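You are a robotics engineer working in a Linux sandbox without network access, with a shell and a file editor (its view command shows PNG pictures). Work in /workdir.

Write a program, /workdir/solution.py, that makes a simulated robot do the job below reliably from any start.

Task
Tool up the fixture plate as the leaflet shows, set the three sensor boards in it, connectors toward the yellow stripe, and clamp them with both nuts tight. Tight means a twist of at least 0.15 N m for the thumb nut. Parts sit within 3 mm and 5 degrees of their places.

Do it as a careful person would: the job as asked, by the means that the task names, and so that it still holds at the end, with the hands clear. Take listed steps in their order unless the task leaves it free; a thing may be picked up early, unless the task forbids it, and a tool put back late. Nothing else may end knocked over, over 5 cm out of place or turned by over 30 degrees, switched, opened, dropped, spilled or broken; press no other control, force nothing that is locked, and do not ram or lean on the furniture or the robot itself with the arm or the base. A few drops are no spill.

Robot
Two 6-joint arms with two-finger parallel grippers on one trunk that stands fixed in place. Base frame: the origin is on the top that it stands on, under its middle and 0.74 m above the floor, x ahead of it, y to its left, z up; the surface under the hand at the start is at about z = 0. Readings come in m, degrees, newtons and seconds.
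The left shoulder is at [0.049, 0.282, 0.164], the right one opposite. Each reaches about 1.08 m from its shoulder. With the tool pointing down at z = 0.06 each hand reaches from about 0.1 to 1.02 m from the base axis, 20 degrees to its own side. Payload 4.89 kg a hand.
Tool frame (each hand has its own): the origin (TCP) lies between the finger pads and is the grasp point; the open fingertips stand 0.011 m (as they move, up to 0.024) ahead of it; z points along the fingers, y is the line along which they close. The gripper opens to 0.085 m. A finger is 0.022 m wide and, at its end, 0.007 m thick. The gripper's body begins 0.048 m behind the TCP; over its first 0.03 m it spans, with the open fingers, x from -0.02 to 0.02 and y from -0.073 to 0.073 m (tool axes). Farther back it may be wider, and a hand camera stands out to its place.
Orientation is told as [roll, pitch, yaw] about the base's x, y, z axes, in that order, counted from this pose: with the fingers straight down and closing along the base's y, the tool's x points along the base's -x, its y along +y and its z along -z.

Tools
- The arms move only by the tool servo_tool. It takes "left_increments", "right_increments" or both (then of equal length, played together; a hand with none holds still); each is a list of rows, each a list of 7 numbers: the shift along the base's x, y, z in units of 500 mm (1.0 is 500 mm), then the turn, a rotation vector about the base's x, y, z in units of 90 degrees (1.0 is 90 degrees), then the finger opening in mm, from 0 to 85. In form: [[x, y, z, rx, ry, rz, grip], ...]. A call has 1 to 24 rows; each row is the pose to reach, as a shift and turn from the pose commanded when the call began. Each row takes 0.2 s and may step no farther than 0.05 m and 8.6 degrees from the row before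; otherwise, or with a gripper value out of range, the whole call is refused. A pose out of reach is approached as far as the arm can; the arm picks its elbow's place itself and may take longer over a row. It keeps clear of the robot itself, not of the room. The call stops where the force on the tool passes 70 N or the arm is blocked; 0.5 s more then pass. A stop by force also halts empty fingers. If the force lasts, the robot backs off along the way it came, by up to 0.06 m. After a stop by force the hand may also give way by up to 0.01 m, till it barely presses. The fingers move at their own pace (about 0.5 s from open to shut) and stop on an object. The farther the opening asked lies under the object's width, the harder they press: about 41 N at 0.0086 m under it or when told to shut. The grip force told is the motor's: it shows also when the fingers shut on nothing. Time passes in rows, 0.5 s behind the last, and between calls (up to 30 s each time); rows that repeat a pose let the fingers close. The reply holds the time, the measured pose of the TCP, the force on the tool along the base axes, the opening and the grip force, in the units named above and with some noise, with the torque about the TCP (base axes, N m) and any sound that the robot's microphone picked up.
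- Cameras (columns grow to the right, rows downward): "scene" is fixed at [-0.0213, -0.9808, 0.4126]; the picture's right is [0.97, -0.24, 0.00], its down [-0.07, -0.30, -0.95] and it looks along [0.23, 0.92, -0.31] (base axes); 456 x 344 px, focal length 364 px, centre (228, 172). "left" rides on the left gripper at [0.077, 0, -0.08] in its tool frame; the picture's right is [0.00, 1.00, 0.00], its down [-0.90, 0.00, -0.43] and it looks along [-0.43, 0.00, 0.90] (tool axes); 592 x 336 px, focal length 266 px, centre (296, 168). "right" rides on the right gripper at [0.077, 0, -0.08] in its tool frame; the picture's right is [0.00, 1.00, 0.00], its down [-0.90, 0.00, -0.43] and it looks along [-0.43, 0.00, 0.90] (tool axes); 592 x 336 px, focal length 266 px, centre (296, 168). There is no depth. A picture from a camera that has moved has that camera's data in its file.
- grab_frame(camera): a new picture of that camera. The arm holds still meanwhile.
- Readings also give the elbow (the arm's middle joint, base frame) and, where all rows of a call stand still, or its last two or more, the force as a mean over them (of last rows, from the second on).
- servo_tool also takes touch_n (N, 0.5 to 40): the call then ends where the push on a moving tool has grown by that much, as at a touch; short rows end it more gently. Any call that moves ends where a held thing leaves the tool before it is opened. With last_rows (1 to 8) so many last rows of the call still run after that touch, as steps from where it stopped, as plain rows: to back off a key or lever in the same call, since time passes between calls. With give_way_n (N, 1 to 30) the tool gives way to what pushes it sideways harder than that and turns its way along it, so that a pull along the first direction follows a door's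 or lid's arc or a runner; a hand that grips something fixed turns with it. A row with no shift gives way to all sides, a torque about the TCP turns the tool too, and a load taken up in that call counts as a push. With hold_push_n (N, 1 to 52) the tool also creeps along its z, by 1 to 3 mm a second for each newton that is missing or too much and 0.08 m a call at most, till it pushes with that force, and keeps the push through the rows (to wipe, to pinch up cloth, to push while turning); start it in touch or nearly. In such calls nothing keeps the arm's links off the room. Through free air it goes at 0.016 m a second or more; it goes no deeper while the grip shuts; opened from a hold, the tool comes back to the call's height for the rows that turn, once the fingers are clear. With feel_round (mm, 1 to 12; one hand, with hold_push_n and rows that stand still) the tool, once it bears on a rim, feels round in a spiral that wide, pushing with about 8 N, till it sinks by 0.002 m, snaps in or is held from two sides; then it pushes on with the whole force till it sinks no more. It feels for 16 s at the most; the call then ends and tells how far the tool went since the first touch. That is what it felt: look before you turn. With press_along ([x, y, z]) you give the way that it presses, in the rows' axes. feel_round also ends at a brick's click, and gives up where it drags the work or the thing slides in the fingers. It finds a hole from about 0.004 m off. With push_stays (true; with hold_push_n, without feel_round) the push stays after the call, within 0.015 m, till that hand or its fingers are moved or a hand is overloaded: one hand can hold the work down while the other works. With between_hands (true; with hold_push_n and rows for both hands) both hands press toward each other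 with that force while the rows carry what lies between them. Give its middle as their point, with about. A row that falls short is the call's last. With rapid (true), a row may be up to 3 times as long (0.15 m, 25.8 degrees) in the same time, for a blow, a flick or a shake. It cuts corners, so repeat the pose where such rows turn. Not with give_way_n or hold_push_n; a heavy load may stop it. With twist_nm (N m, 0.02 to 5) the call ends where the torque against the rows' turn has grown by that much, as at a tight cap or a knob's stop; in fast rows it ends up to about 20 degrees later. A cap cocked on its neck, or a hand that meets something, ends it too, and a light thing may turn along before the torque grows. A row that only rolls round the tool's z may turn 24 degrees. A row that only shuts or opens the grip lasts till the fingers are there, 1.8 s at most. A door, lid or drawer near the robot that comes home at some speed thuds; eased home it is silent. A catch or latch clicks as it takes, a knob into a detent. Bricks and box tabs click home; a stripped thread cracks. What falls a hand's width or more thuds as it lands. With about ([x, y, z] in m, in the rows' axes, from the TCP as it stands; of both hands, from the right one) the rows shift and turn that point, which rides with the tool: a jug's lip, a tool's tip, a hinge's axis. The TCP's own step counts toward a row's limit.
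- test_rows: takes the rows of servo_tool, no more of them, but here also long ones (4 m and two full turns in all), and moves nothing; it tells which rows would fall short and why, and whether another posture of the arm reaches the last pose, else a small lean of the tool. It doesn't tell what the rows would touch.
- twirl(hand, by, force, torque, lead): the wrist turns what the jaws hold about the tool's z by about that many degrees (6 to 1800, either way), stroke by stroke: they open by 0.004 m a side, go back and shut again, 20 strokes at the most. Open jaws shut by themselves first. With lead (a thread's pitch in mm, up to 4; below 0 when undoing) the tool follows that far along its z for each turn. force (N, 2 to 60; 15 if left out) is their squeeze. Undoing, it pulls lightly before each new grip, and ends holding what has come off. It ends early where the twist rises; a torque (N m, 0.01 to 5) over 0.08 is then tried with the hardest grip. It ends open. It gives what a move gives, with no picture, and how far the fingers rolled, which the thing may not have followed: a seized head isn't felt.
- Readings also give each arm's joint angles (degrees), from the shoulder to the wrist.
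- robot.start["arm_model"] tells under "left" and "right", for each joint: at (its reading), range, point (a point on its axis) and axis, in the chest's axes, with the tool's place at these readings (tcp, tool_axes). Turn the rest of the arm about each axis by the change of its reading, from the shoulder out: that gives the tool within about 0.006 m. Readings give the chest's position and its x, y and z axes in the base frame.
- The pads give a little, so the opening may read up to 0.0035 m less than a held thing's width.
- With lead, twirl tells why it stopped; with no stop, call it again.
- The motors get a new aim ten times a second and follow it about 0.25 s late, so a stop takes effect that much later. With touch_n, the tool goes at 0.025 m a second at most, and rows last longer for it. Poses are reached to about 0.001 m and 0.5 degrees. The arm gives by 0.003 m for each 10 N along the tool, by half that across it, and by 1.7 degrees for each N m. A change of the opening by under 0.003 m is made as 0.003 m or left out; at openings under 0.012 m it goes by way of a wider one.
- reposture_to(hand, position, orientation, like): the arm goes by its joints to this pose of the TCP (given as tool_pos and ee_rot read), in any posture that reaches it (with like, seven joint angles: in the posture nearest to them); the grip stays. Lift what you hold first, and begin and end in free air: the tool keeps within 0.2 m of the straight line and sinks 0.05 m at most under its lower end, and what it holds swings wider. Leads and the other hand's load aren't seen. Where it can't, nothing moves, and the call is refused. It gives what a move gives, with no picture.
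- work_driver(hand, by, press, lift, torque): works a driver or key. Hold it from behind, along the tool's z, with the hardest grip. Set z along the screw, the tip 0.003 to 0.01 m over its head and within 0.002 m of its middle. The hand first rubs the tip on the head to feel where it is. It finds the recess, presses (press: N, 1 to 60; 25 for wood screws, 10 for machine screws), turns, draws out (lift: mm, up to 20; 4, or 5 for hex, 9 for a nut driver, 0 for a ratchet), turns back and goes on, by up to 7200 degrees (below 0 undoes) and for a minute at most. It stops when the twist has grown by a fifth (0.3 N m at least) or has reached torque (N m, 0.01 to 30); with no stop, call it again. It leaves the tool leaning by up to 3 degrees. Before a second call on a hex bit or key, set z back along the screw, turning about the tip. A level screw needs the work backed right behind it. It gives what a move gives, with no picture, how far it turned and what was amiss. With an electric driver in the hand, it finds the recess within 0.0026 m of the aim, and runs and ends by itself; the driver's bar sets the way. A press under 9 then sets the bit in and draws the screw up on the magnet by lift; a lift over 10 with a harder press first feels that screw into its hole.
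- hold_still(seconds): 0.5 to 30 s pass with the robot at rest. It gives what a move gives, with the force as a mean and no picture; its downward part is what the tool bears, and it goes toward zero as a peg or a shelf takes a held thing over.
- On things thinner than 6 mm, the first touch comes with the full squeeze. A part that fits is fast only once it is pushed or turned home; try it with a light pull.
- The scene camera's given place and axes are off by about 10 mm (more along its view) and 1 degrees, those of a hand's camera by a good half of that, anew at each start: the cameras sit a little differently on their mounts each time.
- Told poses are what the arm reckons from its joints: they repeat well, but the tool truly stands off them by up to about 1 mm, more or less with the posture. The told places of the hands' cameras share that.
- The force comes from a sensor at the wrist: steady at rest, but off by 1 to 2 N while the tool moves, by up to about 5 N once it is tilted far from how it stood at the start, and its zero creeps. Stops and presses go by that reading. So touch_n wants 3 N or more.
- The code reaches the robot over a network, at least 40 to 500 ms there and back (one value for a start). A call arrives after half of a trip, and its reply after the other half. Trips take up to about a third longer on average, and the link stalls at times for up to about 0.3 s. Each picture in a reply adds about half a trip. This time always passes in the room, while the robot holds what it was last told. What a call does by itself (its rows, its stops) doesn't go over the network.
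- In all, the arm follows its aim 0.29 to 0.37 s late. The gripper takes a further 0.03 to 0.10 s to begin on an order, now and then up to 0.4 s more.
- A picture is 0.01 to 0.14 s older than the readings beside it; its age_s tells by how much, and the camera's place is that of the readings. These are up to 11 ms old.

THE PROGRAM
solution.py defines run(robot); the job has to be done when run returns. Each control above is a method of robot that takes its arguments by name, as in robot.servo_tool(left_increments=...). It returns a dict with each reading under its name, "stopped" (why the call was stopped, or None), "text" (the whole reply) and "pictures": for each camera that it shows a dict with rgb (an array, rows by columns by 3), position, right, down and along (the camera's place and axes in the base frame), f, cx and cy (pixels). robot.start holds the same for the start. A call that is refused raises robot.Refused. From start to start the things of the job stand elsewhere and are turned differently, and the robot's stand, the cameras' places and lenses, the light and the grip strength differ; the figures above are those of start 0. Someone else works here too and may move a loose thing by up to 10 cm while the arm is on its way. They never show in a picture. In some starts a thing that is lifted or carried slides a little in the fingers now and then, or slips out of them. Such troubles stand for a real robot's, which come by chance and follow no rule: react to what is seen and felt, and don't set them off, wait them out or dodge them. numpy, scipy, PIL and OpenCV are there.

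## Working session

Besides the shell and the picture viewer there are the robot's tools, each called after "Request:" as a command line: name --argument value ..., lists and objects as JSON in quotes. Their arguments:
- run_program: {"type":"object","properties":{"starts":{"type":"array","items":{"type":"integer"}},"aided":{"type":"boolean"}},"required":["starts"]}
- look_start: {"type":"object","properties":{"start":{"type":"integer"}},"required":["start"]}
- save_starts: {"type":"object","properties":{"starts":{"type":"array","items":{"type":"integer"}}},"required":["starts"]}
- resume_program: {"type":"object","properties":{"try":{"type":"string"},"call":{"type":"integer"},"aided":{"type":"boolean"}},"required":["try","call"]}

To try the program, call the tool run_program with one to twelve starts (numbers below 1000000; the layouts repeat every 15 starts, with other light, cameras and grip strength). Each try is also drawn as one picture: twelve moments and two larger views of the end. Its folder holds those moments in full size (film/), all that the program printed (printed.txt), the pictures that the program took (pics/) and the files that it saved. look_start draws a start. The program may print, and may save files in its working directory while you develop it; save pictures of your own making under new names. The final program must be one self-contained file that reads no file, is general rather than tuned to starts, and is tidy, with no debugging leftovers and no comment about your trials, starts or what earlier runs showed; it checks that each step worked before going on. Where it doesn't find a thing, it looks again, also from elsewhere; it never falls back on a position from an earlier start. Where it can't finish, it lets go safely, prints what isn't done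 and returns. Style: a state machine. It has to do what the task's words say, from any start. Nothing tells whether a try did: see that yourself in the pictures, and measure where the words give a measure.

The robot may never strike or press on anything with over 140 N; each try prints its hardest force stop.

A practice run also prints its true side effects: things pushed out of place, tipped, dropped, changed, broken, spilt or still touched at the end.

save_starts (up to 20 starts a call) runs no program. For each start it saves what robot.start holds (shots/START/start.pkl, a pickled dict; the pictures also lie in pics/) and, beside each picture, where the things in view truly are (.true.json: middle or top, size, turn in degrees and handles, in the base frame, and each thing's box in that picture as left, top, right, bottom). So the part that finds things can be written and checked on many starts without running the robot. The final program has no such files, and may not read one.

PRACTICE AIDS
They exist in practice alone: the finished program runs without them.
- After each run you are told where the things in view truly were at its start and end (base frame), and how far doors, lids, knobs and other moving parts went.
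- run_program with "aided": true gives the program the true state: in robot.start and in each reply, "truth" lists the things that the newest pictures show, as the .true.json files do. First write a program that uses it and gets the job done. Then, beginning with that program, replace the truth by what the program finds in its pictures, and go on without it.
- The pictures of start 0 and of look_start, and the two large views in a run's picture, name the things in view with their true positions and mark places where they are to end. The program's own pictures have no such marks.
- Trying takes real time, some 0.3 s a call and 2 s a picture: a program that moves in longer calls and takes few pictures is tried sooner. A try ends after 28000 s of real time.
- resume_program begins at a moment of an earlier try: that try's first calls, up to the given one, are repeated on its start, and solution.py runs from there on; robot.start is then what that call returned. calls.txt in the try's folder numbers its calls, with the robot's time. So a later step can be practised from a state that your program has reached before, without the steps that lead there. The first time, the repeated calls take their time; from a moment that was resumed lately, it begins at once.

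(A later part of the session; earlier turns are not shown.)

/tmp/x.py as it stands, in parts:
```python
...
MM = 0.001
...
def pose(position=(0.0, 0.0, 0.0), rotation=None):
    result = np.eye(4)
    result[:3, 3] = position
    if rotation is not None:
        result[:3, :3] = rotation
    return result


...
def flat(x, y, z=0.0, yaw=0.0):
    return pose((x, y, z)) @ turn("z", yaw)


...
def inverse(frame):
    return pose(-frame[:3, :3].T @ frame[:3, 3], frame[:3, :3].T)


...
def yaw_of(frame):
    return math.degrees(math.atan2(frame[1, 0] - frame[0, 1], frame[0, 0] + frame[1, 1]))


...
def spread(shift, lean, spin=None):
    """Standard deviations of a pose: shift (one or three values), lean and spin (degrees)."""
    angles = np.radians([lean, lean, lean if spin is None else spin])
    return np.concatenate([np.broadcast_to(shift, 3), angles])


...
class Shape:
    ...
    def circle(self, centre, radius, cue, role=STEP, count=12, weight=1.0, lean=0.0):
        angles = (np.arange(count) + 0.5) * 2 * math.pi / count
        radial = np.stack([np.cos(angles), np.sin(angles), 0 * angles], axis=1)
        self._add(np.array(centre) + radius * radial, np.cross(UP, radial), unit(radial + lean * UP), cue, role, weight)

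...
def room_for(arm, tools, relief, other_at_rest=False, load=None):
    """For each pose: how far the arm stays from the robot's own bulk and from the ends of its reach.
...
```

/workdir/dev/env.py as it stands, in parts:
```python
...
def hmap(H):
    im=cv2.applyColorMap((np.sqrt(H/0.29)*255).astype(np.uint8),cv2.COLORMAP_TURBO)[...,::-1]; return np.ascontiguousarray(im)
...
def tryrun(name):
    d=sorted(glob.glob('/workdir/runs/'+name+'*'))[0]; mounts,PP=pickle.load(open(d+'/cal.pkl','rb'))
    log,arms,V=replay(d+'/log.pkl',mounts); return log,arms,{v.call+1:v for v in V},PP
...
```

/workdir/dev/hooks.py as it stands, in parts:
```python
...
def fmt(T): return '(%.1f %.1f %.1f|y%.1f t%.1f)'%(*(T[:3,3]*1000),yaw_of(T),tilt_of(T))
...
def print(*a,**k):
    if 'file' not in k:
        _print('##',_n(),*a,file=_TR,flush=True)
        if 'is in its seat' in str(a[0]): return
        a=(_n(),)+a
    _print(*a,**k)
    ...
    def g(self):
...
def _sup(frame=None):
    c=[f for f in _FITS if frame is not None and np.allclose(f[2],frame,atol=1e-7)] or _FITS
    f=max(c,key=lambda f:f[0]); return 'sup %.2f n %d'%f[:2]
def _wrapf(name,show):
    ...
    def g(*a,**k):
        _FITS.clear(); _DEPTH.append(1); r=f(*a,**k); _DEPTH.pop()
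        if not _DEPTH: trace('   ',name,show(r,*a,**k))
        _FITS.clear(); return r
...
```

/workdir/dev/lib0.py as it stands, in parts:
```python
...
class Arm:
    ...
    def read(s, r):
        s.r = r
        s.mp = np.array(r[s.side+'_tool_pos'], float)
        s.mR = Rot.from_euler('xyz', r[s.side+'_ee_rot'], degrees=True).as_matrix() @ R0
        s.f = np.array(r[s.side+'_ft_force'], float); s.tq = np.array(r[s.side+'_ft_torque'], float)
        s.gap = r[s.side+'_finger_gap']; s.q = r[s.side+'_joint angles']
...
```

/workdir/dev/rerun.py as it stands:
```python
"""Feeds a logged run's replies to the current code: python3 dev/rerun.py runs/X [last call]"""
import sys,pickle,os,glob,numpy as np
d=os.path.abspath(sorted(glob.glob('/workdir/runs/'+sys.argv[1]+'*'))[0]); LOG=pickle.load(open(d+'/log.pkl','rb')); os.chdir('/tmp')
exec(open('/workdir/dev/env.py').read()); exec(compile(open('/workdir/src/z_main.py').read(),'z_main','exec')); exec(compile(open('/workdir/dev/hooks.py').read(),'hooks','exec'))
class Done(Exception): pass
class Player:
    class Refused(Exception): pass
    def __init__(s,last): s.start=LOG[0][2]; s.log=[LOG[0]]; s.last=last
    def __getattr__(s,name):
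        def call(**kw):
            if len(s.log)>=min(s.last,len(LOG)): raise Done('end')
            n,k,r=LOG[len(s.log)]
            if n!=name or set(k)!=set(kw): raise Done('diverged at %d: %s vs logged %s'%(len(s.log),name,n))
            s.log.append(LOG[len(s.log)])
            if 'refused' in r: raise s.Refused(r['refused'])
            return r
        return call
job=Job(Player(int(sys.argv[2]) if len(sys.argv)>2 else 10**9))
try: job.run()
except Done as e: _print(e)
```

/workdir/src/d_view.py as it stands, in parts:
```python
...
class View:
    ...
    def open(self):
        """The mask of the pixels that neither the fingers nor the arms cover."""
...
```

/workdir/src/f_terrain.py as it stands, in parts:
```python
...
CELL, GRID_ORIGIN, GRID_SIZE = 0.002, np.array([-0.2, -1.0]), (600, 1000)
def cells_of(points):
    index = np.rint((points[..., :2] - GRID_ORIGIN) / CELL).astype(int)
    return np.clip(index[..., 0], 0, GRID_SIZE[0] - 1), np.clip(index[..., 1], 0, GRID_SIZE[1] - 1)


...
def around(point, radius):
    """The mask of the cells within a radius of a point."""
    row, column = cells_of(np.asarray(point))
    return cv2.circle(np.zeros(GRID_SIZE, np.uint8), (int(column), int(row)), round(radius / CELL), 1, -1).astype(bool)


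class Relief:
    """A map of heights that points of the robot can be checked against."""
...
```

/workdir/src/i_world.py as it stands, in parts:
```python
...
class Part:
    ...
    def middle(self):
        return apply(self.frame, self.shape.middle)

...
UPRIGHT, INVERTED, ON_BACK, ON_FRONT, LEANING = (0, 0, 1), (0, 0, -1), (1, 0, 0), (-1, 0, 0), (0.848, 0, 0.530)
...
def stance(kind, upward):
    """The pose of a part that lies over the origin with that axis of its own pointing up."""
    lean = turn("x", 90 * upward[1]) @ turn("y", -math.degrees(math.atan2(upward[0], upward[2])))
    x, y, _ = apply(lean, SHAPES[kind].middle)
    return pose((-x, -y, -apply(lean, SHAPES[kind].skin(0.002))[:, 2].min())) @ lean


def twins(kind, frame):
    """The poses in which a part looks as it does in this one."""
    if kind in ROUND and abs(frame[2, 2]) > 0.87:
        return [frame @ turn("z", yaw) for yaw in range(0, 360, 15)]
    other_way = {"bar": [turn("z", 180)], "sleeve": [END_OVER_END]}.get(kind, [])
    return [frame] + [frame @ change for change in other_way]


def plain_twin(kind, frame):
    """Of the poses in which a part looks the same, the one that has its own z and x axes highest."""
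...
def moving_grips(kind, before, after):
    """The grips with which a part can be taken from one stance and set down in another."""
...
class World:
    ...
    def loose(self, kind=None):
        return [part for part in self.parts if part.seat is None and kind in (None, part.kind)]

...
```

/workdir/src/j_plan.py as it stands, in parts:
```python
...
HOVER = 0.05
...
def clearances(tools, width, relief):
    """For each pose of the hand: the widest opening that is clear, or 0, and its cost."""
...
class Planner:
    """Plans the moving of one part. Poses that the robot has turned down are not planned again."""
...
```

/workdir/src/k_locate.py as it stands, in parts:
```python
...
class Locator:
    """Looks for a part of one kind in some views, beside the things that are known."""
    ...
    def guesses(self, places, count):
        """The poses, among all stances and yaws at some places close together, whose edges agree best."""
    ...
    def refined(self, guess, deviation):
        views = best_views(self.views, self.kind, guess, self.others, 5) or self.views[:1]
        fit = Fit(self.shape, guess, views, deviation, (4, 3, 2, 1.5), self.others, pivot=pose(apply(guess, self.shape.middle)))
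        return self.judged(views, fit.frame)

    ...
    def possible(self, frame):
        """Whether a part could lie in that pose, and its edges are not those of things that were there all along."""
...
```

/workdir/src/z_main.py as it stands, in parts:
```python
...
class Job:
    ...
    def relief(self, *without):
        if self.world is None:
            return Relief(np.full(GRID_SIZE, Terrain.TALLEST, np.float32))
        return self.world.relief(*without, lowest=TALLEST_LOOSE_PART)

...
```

View /workdir/runs/025_start30/film.png

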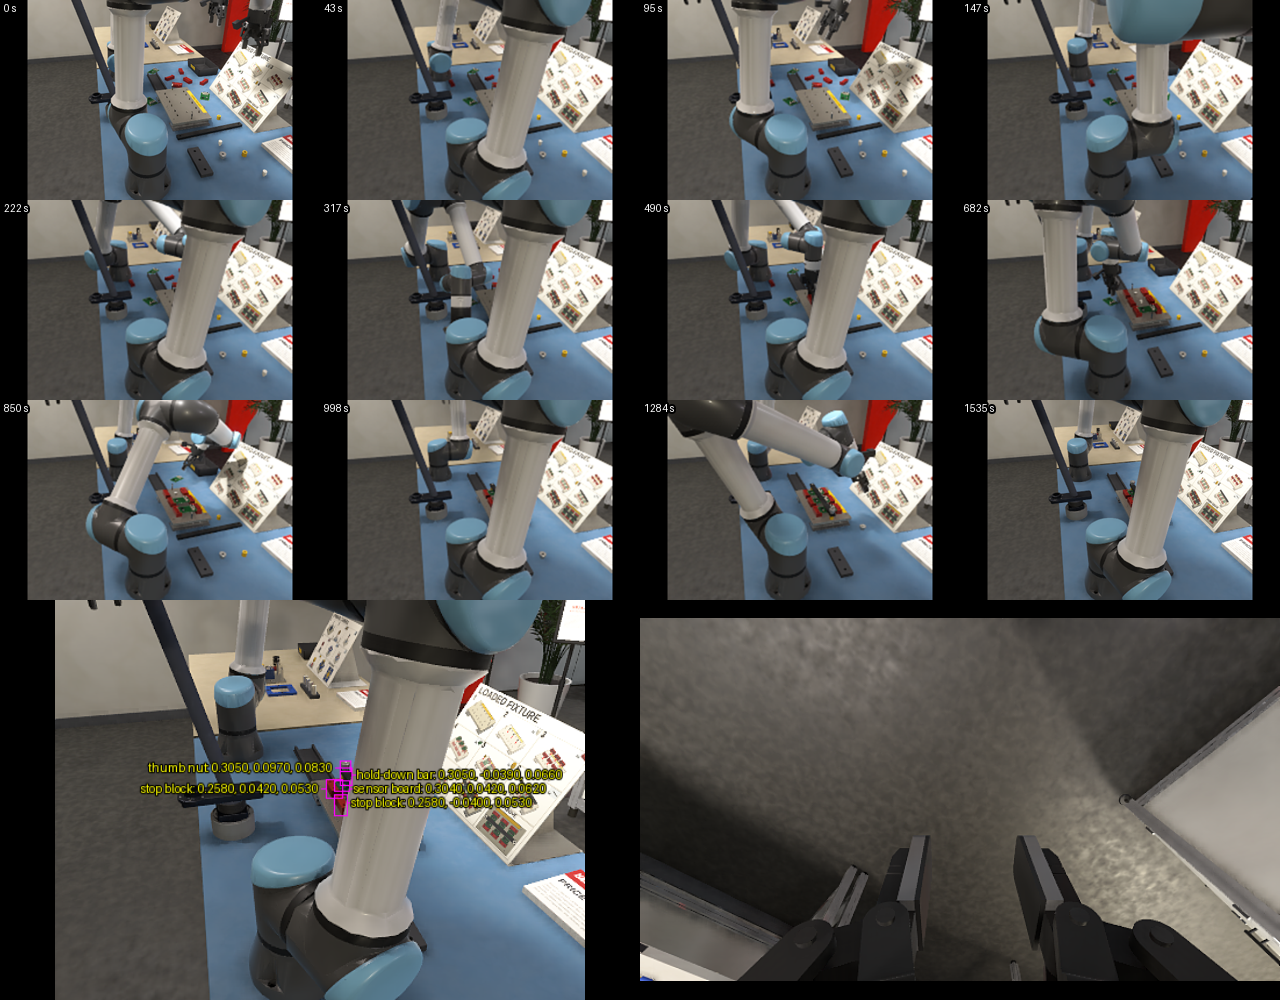

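```bash
cd /workdir && for s in 30 31 33 35; do echo == $s; n=$(grep -n "choose.* bar " runs/025_start$s/trace.txt | head -1 | cut -d: -f1); if [ $s = 31 ]; then sed -n "$n,$((n+8))p" runs/025_start$s/trace.txt; else sed -n "$n,\$p" runs/025_start$s/trace.txt; fi | cut -c1-260 | grep -v "choose  $"; done
```

```text
== 30
431 choose  bar (370.1 -235.5 -0.1|y92.8 t0.0) right w22 o30 lean0 c15+4 -> SEAT (305.2 -40.1 58.0|y-180.0 t0.0)
437     measure_loose 2 views sup 0.91 n 274 [-0.4 0.1 -0.1|-0.0 0.0 0.2]
437 inspect  
437 choose  bar (369.7 -235.4 -0.1|y93.0 t0.0) right w22 o30 lean0 c17+4 -> SEAT (305.2 -40.1 58.0|y-180.0 t0.0)
439     measure_loose 1 views sup 0.93 n 88 [0.9 0.0 0.0|0.0 -0.0 0.1]
439 approach  
441     lower [-0.3 -0.2 0.2|-0.1 0.2 -0.0] [0.3 0.2 0.3] 
442 grasp  gap 22.0 F [0.4 0.  0.1] 
445 carry  gap 22.0 F [ 0.3  0.4 -2. ] 
446     measure_held sup 0.89 n 39 [0.0 0.1 0.4|-0.0 -0.0 -0.0]
446     plate_offset sup 0.95 n 60 [0.2 0.3 0.0|0.0 0.0 0.2]
448     lower [-0.2 -0.3 -0.0|0.1 -0.0 -0.2] [ 0.3 -0.1 -1.7] stopped in row 13 (right hand)
448 insert  gap 22.0 F [ 0.3 -0.1 -1.7] stopped in row 13 (right hand): the force on the tool changed by as much as was asked; the commanded pose now lies on the row's line, as far along as the tool got
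450 release  
451     sits True sup 0.87 n 108 [0.2 0.1 0.8|-0.3 1.2 -0.0]
## 451 A bar is in its seat.
451 verify  
453     sits True sup 0.89 n 111 [0.4 0.1 -0.4|0.4 0.2 0.1]
453     sits True sup 0.84 n 98 [-0.7 0.6 -1.0|0.2 -0.3 -0.0]
453     sits True sup 0.85 n 103 [-0.4 -0.6 -1.6|0.5 -0.0 0.2]
453     sits True sup 0.86 n 101 [0.5 -0.6 -1.0|1.0 -0.0 0.2]
453     sits True sup 0.86 n 65 [-0.6 1.1 -1.9|-0.4 1.1 -0.2]
453     sits True sup 0.89 n 65 [0.1 0.9 -2.0|-0.3 -1.4 0.5]
453     sits True sup 0.96 n 68 [-0.3 0.3 -1.8|0.1 0.5 0.1]
453     sits True sup 0.91 n 66 [0.6 -0.4 -2.0|-0.2 -1.2 0.1]
453     sits True sup 0.85 n 60 [0.2 -0.9 -2.7|0.7 0.8 0.2]
453     sits True sup 0.89 n 67 [0.6 -1.3 -2.7|0.6 -1.1 -0.5]
453 audit 1.1s 
453 choose  nut (346.5 -382.1 -0.0|y0.0 t0.0) left w25 o35 lean0 c12+0 -> SEAT (305.3 -177.1 73.0|y-75.0 t0.0)
463     measure_loose 1 views sup 0.92 n 41 [0.7 0.5 -0.0|-0.0 -0.0 -0.0]
463 approach  
465     lower [0.0 0.1 -0.6|-0.0 0.0 -0.1] [-1.8 -0.5 -0.2] 
466 grasp  gap 26.0 F [-1.6 -0.4  0.1] 
468 carry  gap 26.0 F [-0.8 -0.5  0. ] 
469     measure_held sup 0.92 n 28 [-0.7 0.1 -0.0|-0.0 -0.2 0.0]
469     plate_offset sup 0.95 n 65 [0.0 -0.1 0.0|0.0 0.0 -0.0]
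471     lower [-0.1 0.0 -1.0|-0.2 -0.1 -0.1] [-1.2 -0.4  0.7] stopped in row 5 (left hand): 
476     thread True [(0.1181, -0.8), (0.1124, -0.1), (0.112, 2.9), (0.1121, -8.2), (0.1121, -3.3)]
476 insert  gap 26.0 F [-0.3 -1.  -3.3] 
479 screw_down  gap 38.4 F [-1.5 -0.3  0.1] the twist at the wrist rose to the torque asked for
481 release  
## 481 A nut is in its seat.
481 verify  
481 choose 1.0s nut (408.5 -64.1 0.1|y0.0 t0.0) left w25 o35 lean0 c29+3 -> ASIDE (430.0 -230.0 0.0|y-15.0 t0.0)
484     measure_loose 1 views sup 0.83 n 38 [0.3 -0.1 -0.0|-0.0 0.0 0.0]
484 approach  
486     lower [0.5 -0.5 0.5|0.1 -0.0 -0.2] [-1.8 -0.8  0.7] 
487 grasp  gap 25.2 F [-1.5 -0.6  0.9] 
489 carry  gap 25.2 F [-0.9 -0.7  0.8] 
## 489 A nut is set down to be taken again.
490     lower [0.0 -0.4 0.4|-0.3 0.2 0.2] [-1.4 -0.1  1.1] stopped in row 10 (left hand):
492 set_down  gap 34.8 F [-1.5 -0.4 -0.3] 
518     sightings 5 views 28/0.87 (431.2 -231.5 -0.5|y-4.0 t5.8)
518     measure_loose 5 views sup 0.72 n 142 [-0.1 -0.1 -0.0|-0.0 0.0 -0.0]
518 examine 4.1s nut(429.6 -230.4 -0.0|y-36.7 t0.0)
518 choose  nut (429.6 -230.4 -0.0|y-36.7 t0.0) right w25 o35 lean0 c0+5 -> SEAT (305.1 96.9 73.0|y75.0 t0.0)
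521     measure_loose 1 views sup 0.78 n 35 [-0.4 0.3 -0.0|0.0 0.0 0.0]
521 approach  
523     lower [0.1 -0.4 0.1|0.1 0.1 0.1] [0.1 0.6 0.3] 
524 grasp  gap 26.0 F [0.2 0.5 0.3] 
527 carry  gap 26.0 F [0.2 0.6 0. ] 
528     measure_held sup 0.88 n 27 [-0.1 0.0 0.1|-0.0 0.0 0.0]
528     plate_offset sup 0.97 n 65 [0.2 0.1 0.0|0.0 0.0 0.1]
530     lower [0.0 -0.0 -0.8|-0.0 0.0 -0.1] [0.4 0.1 0.7] stopped in row 4 (right hand):
535     thread True [(0.1186, -0.7), (0.1128, 0.2), (0.1125, 2.7), (0.1126, -12.1), (0.1125, -1.4)]
535 insert  gap 26.0 F [-0.8 -1.2 -1.4] 
538 screw_down  gap 39.2 F [ 0.4  0.  -0.1] the twist at the wrist rose to the torque asked for
540 release  
## 540 A nut is in its seat.
540 verify  
542     sits True sup 0.89 n 39 [-0.5 0.3 -0.3|0.1 0.0 0.2]
542     sits True sup 0.89 n 39 [0.6 -0.2 -0.6|-0.0 0.1 0.2]
542     sits True sup 0.91 n 96 [0.2 0.0 -1.0|-0.4 0.4 0.1]
542     sits True sup 0.88 n 104 [-0.9 0.8 -1.5|0.3 -0.2 -0.0]
542     sits True sup 0.87 n 105 [-0.4 -0.5 -1.1|0.0 -1.0 0.4]
542     sits True sup 0.89 n 105 [0.2 -0.8 -1.4|0.6 -0.1 0.2]
542     sits True sup 0.88 n 61 [-0.5 1.1 -1.8|-0.6 0.7 -0.6]
542     sits True sup 0.88 n 65 [-0.0 0.8 -1.6|-0.2 -0.9 0.3]
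542     sits True sup 0.92 n 66 [-0.4 0.2 -2.0|0.2 0.5 0.1]
542     sits True sup 0.95 n 67 [0.3 -0.5 -1.8|-0.5 -0.8 0.3]
542     sits True sup 0.85 n 60 [0.0 -0.7 -2.2|1.5 0.4 0.2]
542     sits True sup 0.89 n 67 [0.5 -1.1 -2.2|0.6 -0.9 -0.3]
542 audit 1.3s 
544     lower [0.4 0.3 0.1|-0.1 0.0 -0.1] [0.1 0.2 0.2] 
549     lower [0.0 0.1 0.2|0.0 0.0 0.2] [0.3 0.4 0. ] 
552 retighten  
## 556 The job is done.
556 finish  
== 31
456 choose  bar (448.5 -398.7 0.1|y90.6 t0.0) right w22 o32 lean0 c1+1 -> SEAT (304.5 -140.4 58.0|y179.9 t0.0)
461     measure_loose 2 views sup 0.91 n 273 [-1.1 0.7 0.0|0.0 0.0 -0.1]
461 inspect  
461 choose  bar (447.4 -398.0 0.2|y90.5 t0.0) right w22 o32 lean0 c2+1 -> SEAT (304.5 -140.4 58.0|y179.9 t0.0)
464     measure_loose 1 views sup 0.91 n 83 [-12.8 -0.1 -0.0|-0.0 0.0 -0.0]
464 approach  
464 choose  bar (434.6 -398.1 0.1|y90.4 t0.0) right w22 o32 lean0 c0+1 -> SEAT (304.5 -140.4 58.0|y179.9 t0.0)
466     measure_loose 1 views sup 0.91 n 83 [-10.7 -0.2 -0.0|-0.0 0.0 -0.0]
466 approach  
== 33
425 choose  bar (388.0 -152.4 -0.1|y169.0 t0.0) left w22 o32 lean0 c3+0 -> SEAT (255.0 -89.9 58.0|y0.0 t0.0)
433     measure_loose 2 views sup 0.84 n 252 [-0.1 -0.0 -0.1|-0.0 0.0 -0.2]
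433 inspect  
433 choose  bar (387.9 -152.5 -0.1|y168.8 t0.0) left w22 o32 lean0 c3+0 -> SEAT (255.0 -89.9 58.0|y0.0 t0.0)
436     measure_loose 1 views sup 0.95 n 89 [0.4 3.4 -0.0|-0.0 0.0 0.1]
436 approach  
438     lower [0.3 -0.2 0.5|0.2 -0.0 -0.1] [ 0.9 -1.   0.6] 
439 grasp  gap 22.0 F [-0.4 -0.7  0.5] 
441 carry  gap 22.0 F [ 0.8 -1.1 -1.7] 
442     measure_held sup 0.74 n 36 [-0.1 0.1 0.2|-0.0 -0.1 0.1]
442     plate_offset sup 0.96 n 60 [0.1 0.1 0.0|0.0 0.0 -0.3]
445     lower [-0.2 -0.4 19.0|-0.2 -0.1 0.3] [ 0.2 -1.2 -0.7] stopped in row 3 (left hand): 
446     sits False sup 0.82 n 40 [0.1 -0.3 18.6|0.1 0.1 -0.1]
447     feel [-0.1 2.9 -19.2|0.1 0.1 -0.0] [ 0.3 -0.9 -1.7] {'stopped': 'stopped in row 2 (left hand): it sank and bears again, or is held from two sides; the commanded pose is now the measured one', 'time_s': 1081.9, 'the left tool went since the first touch'
447 insert  gap 22.0 F [ 0.3 -0.9 -1.7] stopped in row 2 (left hand): it sank and bears again, or is held from two sides; the commanded pose is now the measured one
449 release  
450     sits True sup 0.90 n 84 [0.0 -0.2 -0.6|0.3 0.3 -0.1]
## 450 A bar is in its seat.
450 verify  
453     sits True sup 0.91 n 115 [0.2 -0.5 0.0|-0.1 -0.1 -0.0]
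453     sits True sup 0.87 n 105 [-0.0 1.0 -0.7|-0.2 -0.3 -0.2]
453     sits True sup 0.84 n 101 [-0.6 -0.3 -1.1|0.5 -0.2 0.2]
453     sits True sup 0.89 n 107 [-0.6 -0.9 -0.8|-0.1 -0.6 0.2]
453     sits True sup 0.90 n 60 [-0.2 0.5 -1.5|-0.5 1.1 -0.8]
453     sits True sup 0.90 n 67 [0.9 1.0 -1.7|-0.2 -1.2 0.3]
453     sits True sup 0.92 n 66 [-0.1 -0.1 -1.5|0.2 0.6 0.0]
453     sits True sup 0.96 n 68 [0.5 0.0 -0.8|0.2 -0.6 -0.1]
453     sits True sup 0.85 n 57 [-0.3 -1.3 -2.4|0.3 1.1 0.5]
453     sits True sup 0.90 n 66 [0.2 -1.1 -1.9|-0.5 -1.7 -0.2]
453 audit  
453 choose  nut (204.4 -306.9 -0.0|y0.0 t0.0) left w25 o35 lean0 c3+0 -> SEAT (255.0 -226.9 73.0|y-90.0 t0.0)
456     measure_loose 1 views sup 0.78 n 34 [0.1 0.2 -0.0|-0.0 0.0 0.0]
456 approach  
458     lower [0.2 -0.3 -0.2|-0.0 -0.1 0.1] [ 0.1 -1.1  0.6] 
459 grasp  gap 25.5 F [ 0.4 -1.1  0.7] 
461 carry  gap 25.5 F [ 0.9 -0.8  0.5] 
462     measure_held sup 0.71 n 22 [-0.5 0.1 -0.1|-0.0 -0.2 0.0]
462     plate_offset sup 0.99 n 60 [0.7 0.1 0.0|0.0 0.0 -0.2]
464     lower [-0.2 -0.6 -1.2|0.1 -0.1 0.1] [ 0.8 -0.4  1.3] stopped in row 5 (left hand): 
469     thread True [(0.1181, -0.3), (0.112, 1.2), (0.1117, 3.3), (0.1117, -11.4), (0.1117, -4.5)]
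469 insert  gap 25.5 F [-0.3 -0.5 -4.5] 
472 screw_down  gap 38.4 F [ 0.8 -1.1  0. ] the twist at the wrist rose to the torque asked for
474 release  
## 474 A nut is in its seat.
474 verify  
474 choose 2.0s nut (233.5 -593.6 -0.0|y0.0 t0.0) right w25 o35 lean30 c37+6 -> ASIDE (380.0 -310.0 0.0|y-150.0 t0.0)
482     measure_loose 1 views sup 0.74 n 29 [0.7 -0.7 0.0|-0.0 0.0 -0.0]
482 approach  
484     lower [0.3 0.1 0.2|0.1 -0.2 0.1] [-1.8 -1.1 -0.1] 
485 grasp  gap 25.8 F [-1.9 -0.3 -0.1] 
488 carry  gap 25.8 F [ 0.4  0.9 -1.9] 
## 488 A nut is set down to be taken again.
489     lower [0.2 0.8 0.1|-0.3 -0.0 -0.0] [ 0.6  1.1 -0.3] stopped in row 10 (right hand)
491 set_down  gap 35.7 F [ 0.7  1.2 -1.6] 
505     sightings 5 views 29/0.88 (378.6 -310.0 -1.0|y-4.9 t3.6)
505     measure_loose 5 views sup 0.78 n 150 [0.1 -0.0 -0.0|0.0 0.0 -0.0]
505 examine 3.9s nut(380.0 -310.1 -0.1|y173.6 t0.0)
505 choose  nut (380.0 -310.1 -0.1|y173.6 t0.0) right w25 o35 lean0 c0+0 -> SEAT (254.9 47.1 73.0|y30.0 t0.0)
507     measure_loose 1 views sup 0.66 n 31 [-0.6 -0.4 -0.0|-0.0 -0.0 -0.0]
507 approach  
509     lower [0.2 -0.3 -0.2|-0.0 -0.1 -0.1] [ 0.3  0.1 -0.2] 
510 grasp  gap 25.1 F [0.3 0.2 0.2] 
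513 carry  gap 25.1 F [0.5 0.3 0.3] 
514     measure_held sup 0.84 n 24 [-0.3 -0.1 -0.1|0.0 -0.3 -0.0]
514     plate_offset sup 0.99 n 46 [0.4 -0.3 0.0|0.0 0.0 0.0]
516     lower [0.0 0.1 -1.0|0.2 -0.2 0.1] [0.9 0.3 0.7] stopped in row 5 (right hand):
521     thread True [(0.118, 0.2), (0.1122, 0.7), (0.1118, 3.8), (0.1119, -11.3), (0.1119, -3.1)]
521 insert  gap 25.1 F [ 0.3 -0.8 -3.1] 
524 screw_down  gap 38.4 F [0.5 0.4 0.8] the twist at the wrist rose to the torque asked for
526 release  
## 526 A nut is in its seat.
526 verify  
528     sits True sup 0.90 n 39 [0.1 -0.2 0.3|0.2 0.1 0.0]
528     sits True sup 0.84 n 37 [0.4 -0.3 -0.3|-0.0 0.0 0.0]
528     sits True sup 0.92 n 149 [0.4 0.0 -0.0|1.7 -1.3 0.1]
528     sits True sup 0.95 n 115 [-0.3 1.3 -0.9|0.4 -1.0 -0.1]
528     sits True sup 0.93 n 114 [-0.6 -0.6 -0.3|-0.0 -1.4 0.1]
528     sits True sup 0.93 n 111 [-0.3 -1.0 -0.9|0.1 -1.3 0.4]
528     sits True sup 0.93 n 69 [-0.3 0.8 -0.9|-0.1 0.4 -0.2]
528     sits True sup 0.98 n 72 [0.5 0.8 -0.8|0.4 -0.9 0.2]
528     sits True sup 0.97 n 72 [0.1 -0.0 0.0|0.6 -0.5 0.3]
528     sits True sup 0.94 n 69 [0.7 -0.2 0.1|0.4 -0.8 0.2]
528     sits True sup 0.91 n 66 [-0.3 -1.1 -2.1|-0.4 1.6 0.1]
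528     sits True sup 0.95 n 69 [0.3 -0.7 -0.7|0.0 -0.2 0.1]
528 audit 1.2s 
530     lower [0.0 -0.0 0.1|0.0 0.0 -0.1] [0.7 0.4 0.9] 
535     lower [0.4 0.1 -0.0|0.0 0.1 -0.0] [0.  0.8 0.1] 
538 retighten  
## 542 The job is done.
542 finish  
== 35
357 choose  bar (348.9 -361.3 0.0|y77.6 t0.0) left w22 o32 lean0 c0+3 -> SEAT (304.8 -140.1 58.0|y-179.9 t0.0)
364     measure_loose 2 views sup 0.95 n 257 [-0.1 0.6 0.1|-0.0 0.0 0.0]
364 inspect  
364 choose  bar (348.8 -360.6 0.1|y77.6 t0.0) left w22 o32 lean0 c0+3 -> SEAT (304.8 -140.1 58.0|y-179.9 t0.0)
366     measure_loose 1 views sup 0.97 n 95 [-0.7 -0.1 0.0|0.0 0.0 -0.0]
366 approach  
368     lower [0.3 -0.2 -0.4|0.0 0.1 -0.0] [ 0.2 -0.5  1.5] 
369 grasp  gap 22.1 F [-0.8  0.7  2.7] 
372 carry  gap 22.1 F [-0.1 -0.8 -1. ] 
373     measure_held sup 0.89 n 40 [-1.3 0.1 2.8|-0.0 -2.6 0.0]
373     plate_offset sup 0.97 n 71 [0.2 -0.6 0.0|0.0 0.0 -0.2]
375     lower [0.2 -0.6 0.4|0.1 -0.1 -0.1] [ 0.1 -1.2 -0.5] stopped in row 13 (left hand):
375 insert  gap 22.1 F [ 0.1 -1.2 -0.5] stopped in row 13 (left hand): the force on the tool changed by as much as was asked; the commanded pose now lies on the row's line, as far along as the tool got
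377 release  
378     sits True sup 0.95 n 83 [0.2 -0.5 -0.6|-0.4 0.6 -0.3]
## 378 A bar is in its seat.
378 verify  
381     sits True sup 0.94 n 119 [0.4 -0.1 0.6|0.1 -0.1 -0.3]
381     sits True sup 0.95 n 113 [-0.5 0.3 -1.3|0.3 -0.6 -0.4]
381     sits True sup 0.92 n 110 [0.5 0.4 -0.2|0.9 -1.0 -0.1]
381     sits True sup 0.95 n 112 [0.2 -0.3 -0.2|0.0 -0.7 -0.1]
381     sits True sup 0.96 n 70 [0.0 0.6 -1.3|0.0 0.5 -0.2]
381     sits True sup 0.94 n 68 [0.5 0.9 -0.8|0.4 -1.1 -0.4]
381     sits True sup 0.96 n 70 [-0.2 -0.3 0.1|-0.1 -0.1 -0.3]
381     sits True sup 0.95 n 70 [0.3 0.3 0.4|0.6 -0.3 -0.4]
381     sits True sup 0.91 n 68 [-0.6 -1.4 -1.6|-0.6 1.6 -0.3]
381     sits True sup 0.91 n 67 [-0.0 -1.1 -1.1|-0.7 -0.9 -0.3]
381 audit  
381 choose  nut (275.0 -676.1 -0.0|y0.0 t0.0) right w25 o35 lean0 c13+0 -> SEAT (305.1 -277.1 73.0|y15.1 t0.0)
388     measure_loose 1 views sup 0.65 n 29 [-1.3 0.4 -0.0|-0.0 -0.0 0.0]
388 approach  
390     lower [0.1 0.3 0.2|0.0 0.1 0.0] [0.  0.1 1.1] 
391 grasp  gap 26.0 F [0.1 0.1 1.2] 
394 carry  gap 25.5 F [-0.1  0.1  1. ] 
395     measure_held sup 0.76 n 20 [-0.6 -0.0 -0.0|0.0 -0.2 0.0]
395     plate_offset sup 0.79 n 60 [-0.3 0.1 0.0|0.0 0.0 0.2]
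397     lower [-0.1 -0.1 -0.8|0.0 -0.1 0.1] [ 0.3 -0.1  1.6] stopped in row 5 (right hand):
402     thread True [(0.1183, 0.6), (0.1125, 1.5), (0.1121, 3.8), (0.1122, -10.6), (0.1122, -1.9)]
402 insert  gap 25.3 F [ 0.5  0.  -1.9] 
405 screw_down  gap 38.4 F [ 0.5 -0.7  0.8] the twist at the wrist rose to the torque asked for
407 release  
## 407 A nut is in its seat.
407 verify  
407 choose  nut (353.6 -518.2 -0.0|y-0.0 t0.0) right w25 o35 lean0 c22+0 -> SEAT (304.5 -3.1 73.0|y30.1 t0.0)
409     measure_loose 1 views sup 0.68 n 31 [-0.6 -0.3 -0.0|-0.0 -0.0 0.0]
409 approach  
411     lower [-0.3 -0.1 -0.4|0.1 -0.0 0.3] [ 0.5 -0.6  1.5] 
412 grasp  gap 25.5 F [ 0.9 -0.5  1.8] 
415 carry  gap 25.5 F [ 0.3 -0.6  1.3] 
416     measure_held sup 0.83 n 21 [-0.2 -0.0 0.1|0.0 -0.2 -0.0]
416     plate_offset sup 0.99 n 54 [0.9 -0.0 0.0|0.0 0.0 0.1]
418     lower [-0.1 -0.2 -1.1|0.0 -0.1 -0.0] [ 1.2 -0.4  1.4] stopped in row 5 (right hand):
423     thread True [(0.1184, 0.1), (0.1123, 1.7), (0.112, 3.9), (0.112, -8.5), (0.112, -1.6)]
423 insert  gap 25.5 F [ 0.7 -0.2 -1.6] 
426 screw_down  gap 38.4 F [ 0.4 -0.6  1.6] the twist at the wrist rose to the torque asked for
428 release  
## 428 A nut is in its seat.
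428 verify  
430     sits True sup 0.91 n 39 [0.3 -0.1 -0.2|0.1 0.1 0.1]
430     sits True sup 0.89 n 39 [0.9 -0.4 -0.6|-0.0 -0.0 0.1]
430     sits True sup 0.94 n 153 [1.1 -0.1 -1.0|0.3 -0.7 0.0]
430     sits True sup 0.93 n 110 [-0.3 -0.1 -1.1|0.3 -0.9 -0.2]
430     sits True sup 0.93 n 111 [1.1 0.2 -0.6|0.9 -1.1 0.2]
430     sits True sup 0.93 n 110 [1.3 -0.5 -1.0|0.0 -0.8 0.2]
430     sits True sup 0.96 n 70 [-0.0 0.9 -1.6|0.8 1.2 0.5]
430     sits True sup 0.94 n 68 [0.5 0.6 -1.4|0.7 -0.6 0.0]
430     sits True sup 0.95 n 69 [0.3 0.0 -0.3|0.3 0.3 0.0]
430     sits True sup 0.95 n 69 [1.0 -0.2 -0.1|-0.0 -0.5 0.2]
430     sits True sup 0.90 n 66 [0.4 -1.1 -1.8|-0.3 1.5 0.3]
430     sits True sup 0.95 n 70 [1.1 -1.1 -1.4|-0.1 -0.5 -0.0]
430 audit 1.3s 
432     lower [0.0 -0.3 0.8|0.2 0.0 -0.3] [ 0.7 -0.8  1.8] 
437     lower [-0.1 0.6 -0.5|-0.0 0.1 0.1] [ 0.5 -1.1  2. ] 
440 retighten  
## 444 The job is done.
444 finish  
```

```bash
cd /workdir && sed -i "s/    f=max(c,key=lambda f:f\[0\]); return 'sup %.2f n %d'%f\[:2\]/    f=max(c,key=lambda f:f[0],default=(0,0)); return 'sup %.2f n %d'%f[:2]/" dev/hooks.py && tail -n 22 runs/025_start32/trace.txt | cut -c1-250; tail -n 12 runs/025_start34/trace.txt | cut -c1-300; cat > /tmp/r.py <<'E'
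import sys; sys.argv=['x','025_start32','322']
exec(open('/workdir/dev/rerun.py').read())
w=job.world; part=w.loose('sleeve')[0]; print=_print
print(fmt(part.frame))
P=Planner(w,part,[]); grips=moving_grips('sleeve',UPRIGHT,UPRIGHT)
pairs=[(f,g) for f in twins('sleeve',part.frame) for g in grips]
o,c=clearances([f@g.tool for f,g in pairs],0.018,P.relief); print(len(pairs),(o>0).sum())
for arm in job.arms:
    r=[room_for(arm,[f@g.tool,pose(HOVER*part.up)@f@g.tool],P.relief,True).min() for (f,g),k in zip(pairs,o) if k]
    print(arm.side,np.sort(r)[-5:]*1000)
    r=[room_for(arm,[f@g.tool,pose(HOVER*part.up)@f@g.tool],Relief(np.zeros(GRID_SIZE,np.float32)),True).min() for (f,g),k in zip(pairs,o)]
    print(arm.side,'any',np.sort(r)[-5:]*1000)
im=hmap(P.relief.heights); r,c=cells_of(part.middle); cv2.circle(im,(int(c),int(r)),5,(255,255,255),1)
cv2.imwrite('/workdir/dev/a.png',cv2.resize(im[50:400,100:600][::-1,::-1,::-1],None,fx=2,fy=2,interpolation=0))
E
python3 /tmp/r.py 2>&1 | tail
```

```text
302     sits True sup 0.90 n 67 [1.3 -1.7 -2.2|-0.4 -1.7 0.7]
302 audit  
302 choose  sleeve (176.0 -231.7 -0.0|y0.0 t0.0) left w18 o27 lean0 c14+0 -> SEAT (304.8 -277.4 42.0|y-0.1 t0.0)
311     measure_loose 1 views sup 0.88 n 47 [0.5 0.8 -0.0|0.0 -0.0 0.0]
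311 approach  
313     lower [0.1 -0.3 -0.0|-0.1 -0.0 -0.0] [ 0.2 -0.4  0.4] 
314 grasp  gap 17.5 F [ 0.  -0.4  0.2] 
316 carry  gap 17.5 F [-0.5 -0.2 -0.4] 
317     measure_held sup 0.79 n 22 [0.2 0.0 -0.0|-0.0 -0.1 0.0]
317     plate_offset sup 0.90 n 68 [0.5 0.3 0.0|0.0 0.0 -0.3]
319     lower [0.3 -0.4 0.1|-0.2 -0.0 0.1] [-0.1 -0.2  0.6] stopped in row 20 (left hand):
319 insert  gap 17.5 F [-0.1 -0.2  0.6] stopped in row 20 (left hand): the force on the tool changed by as much as was asked; the commanded pose now lies on the row's line, as far along as the tool got
321 release  
322     sits True sup 0.89 n 34 [0.2 -0.1 -0.3|0.1 -0.0 -0.3]
## 322 A sleeve is in its seat.
322 verify  
322 choose  
322 inspect  
## 322 No way was found to take the next sleeve.
322 choose  
## 327 Not done: 1 x sleeve not set, 1 x bar not set, 2 x nut not set
327 finish  
141     measure_loose 1 views sup 0.93 n 103 [0.5 0.6 -0.1|0.0 -0.0 0.6]
141 approach  
143     lower [0.4 -0.3 -0.3|-0.3 0.1 0.1] [-0.5 -0.4  0.7] 
144 grasp  gap 60.1 F [-0.4 -1.1  0.5] 
146 carry  gap 7.7 F [-0.8  0.   0.4] stopped in row 20 (right hand): the held thing left the tool; the commanded pose is now the measured one
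## 146 A block slipped out of the fingers.
148 dropped  
148 choose  
160     sightings 4 views 69/0.75 (430.1 -117.2 16.4|y-53.2 t93.9)
160 search 17.0s block(430.1 -117.2 16.4|y-53.2 t93.9)
160 choose  
178     sightings 5 views 70/0.89 (429.9 -117.0 12.2|y126.2 t92.2) | 9/0.30 (415.3 -126.3 40.5|y39.2 t92.5)
267 A board is set down to be taken again.
287 examine board(291.1 179.7 -0.3|y30.4 t0.0)
322 No way was found to take the next sleeve.
end
(154.1 -378.0 -0.0|y-0.0 t0.0)
1584 0
left []
left any [60.08 60.37 60.37 60.37 60.37]
right []
right any [50.12 53.31 53.31 53.31 53.31]
```

View /workdir/dev/a.png

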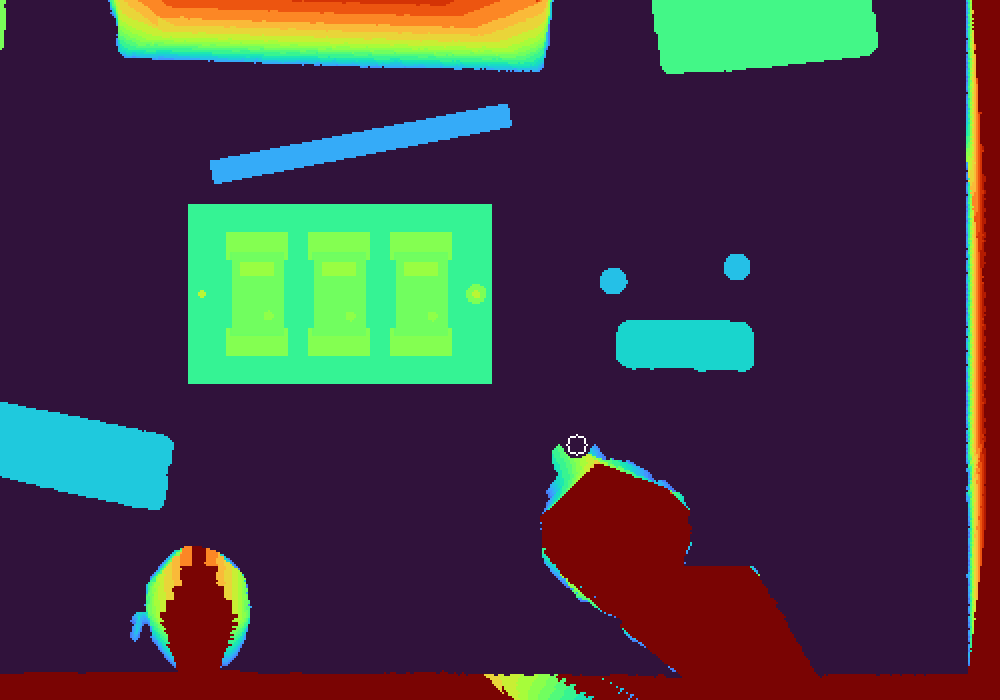

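```bash
cd /workdir && cat > /tmp/r.py <<'E'
import sys; sys.argv=['x','025_start31','526']
exec(open('/workdir/dev/rerun.py').read())
w=job.world; print=_print
log,arms,V,PP=tryrun('025_start31')
views=[v for k,v in V.items() if 552<k<=571]
import copy
pickle.dump(dict(plate=w.plate,parts=[(p.kind,p.frame) for p in w.parts],scenery=w.scenery),open('/tmp/w31.pkl','wb'))
L=Locator(w,'bar',views); pt=np.array([0.4629,-0.0248,0.009])
places=L.places(around(pt,0.022)); G=L.guesses(places,16)
for sc,up,f in G:
    r=L.refined(f,spread(0.004,10.0)); part=Part('bar',plain_twin('bar',r.frame)); lying=stance('bar',part.upward)
    level=flat(*part.middle[:2],0,yaw_of(part.frame@inverse(lying)))@lying; q=L.refined(level,spread((0.002,0.002,0.1*MM),0.05,5.0))
    print('%.0f'%sc,up,'%.0f/%.2f'%r[:2],(part.middle*1000).round(1),'rest %.0f/%.2f'%q[:2],L.possible(r.frame))
E
python3 /tmp/r.py 2>&1 | tail -17
```

```text
end
102 (0, 0, -1) 105/0.56 [462.4 -25.   10.6] rest 96/0.53 True
85 (0, 0, 1) 95/0.78 [462.3 -25.    7.4] rest 95/0.78 True
46 (0, 0, -1) 81/0.48 [459.7 -15.1  10.2] rest 79/0.47 True
34 (1, 0, 0) 17/0.30 [471.4 -12.6   6.5] rest 25/0.32 True
30 (1, 0, 0) 15/0.28 [475.7 -31.1   8.3] rest 21/0.30 True
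25 (0, 0, 1) 16/0.30 [472.  -21.4   6.4] rest 18/0.32 True
22 (1, 0, 0) 9/0.25 [463.6 -23.5  10. ] rest 16/0.27 True
16 (1, 0, 0) 10/0.25 [462.8 -47.4  10. ] rest 9/0.24 True
16 (1, 0, 0) 7/0.23 [460.  -34.2  10.3] rest 8/0.24 True
13 (0, 0, -1) -3/0.19 [468.2 -11.9   9.1] rest -4/0.18 True
2 (0, 0, 1) -4/0.17 [471.2 -16.1   8.1] rest -4/0.17 False
1 (1, 0, 0) -3/0.18 [459.7  -9.8  11. ] rest -2/0.19 False
1 (0, 0, -1) -10/0.16 [475.9 -38.2   8.6] rest -11/0.16 True
0 (1, 0, 0) -2/0.19 [456.   -5.5  11.2] rest -3/0.18 False
-0 (0, 0, 1) -5/0.16 [459.9 -44.    6.8] rest -6/0.16 False
-1 (0, 0, 1) -7/0.15 [475.1 -32.9   8. ] rest -6/0.16 False
```

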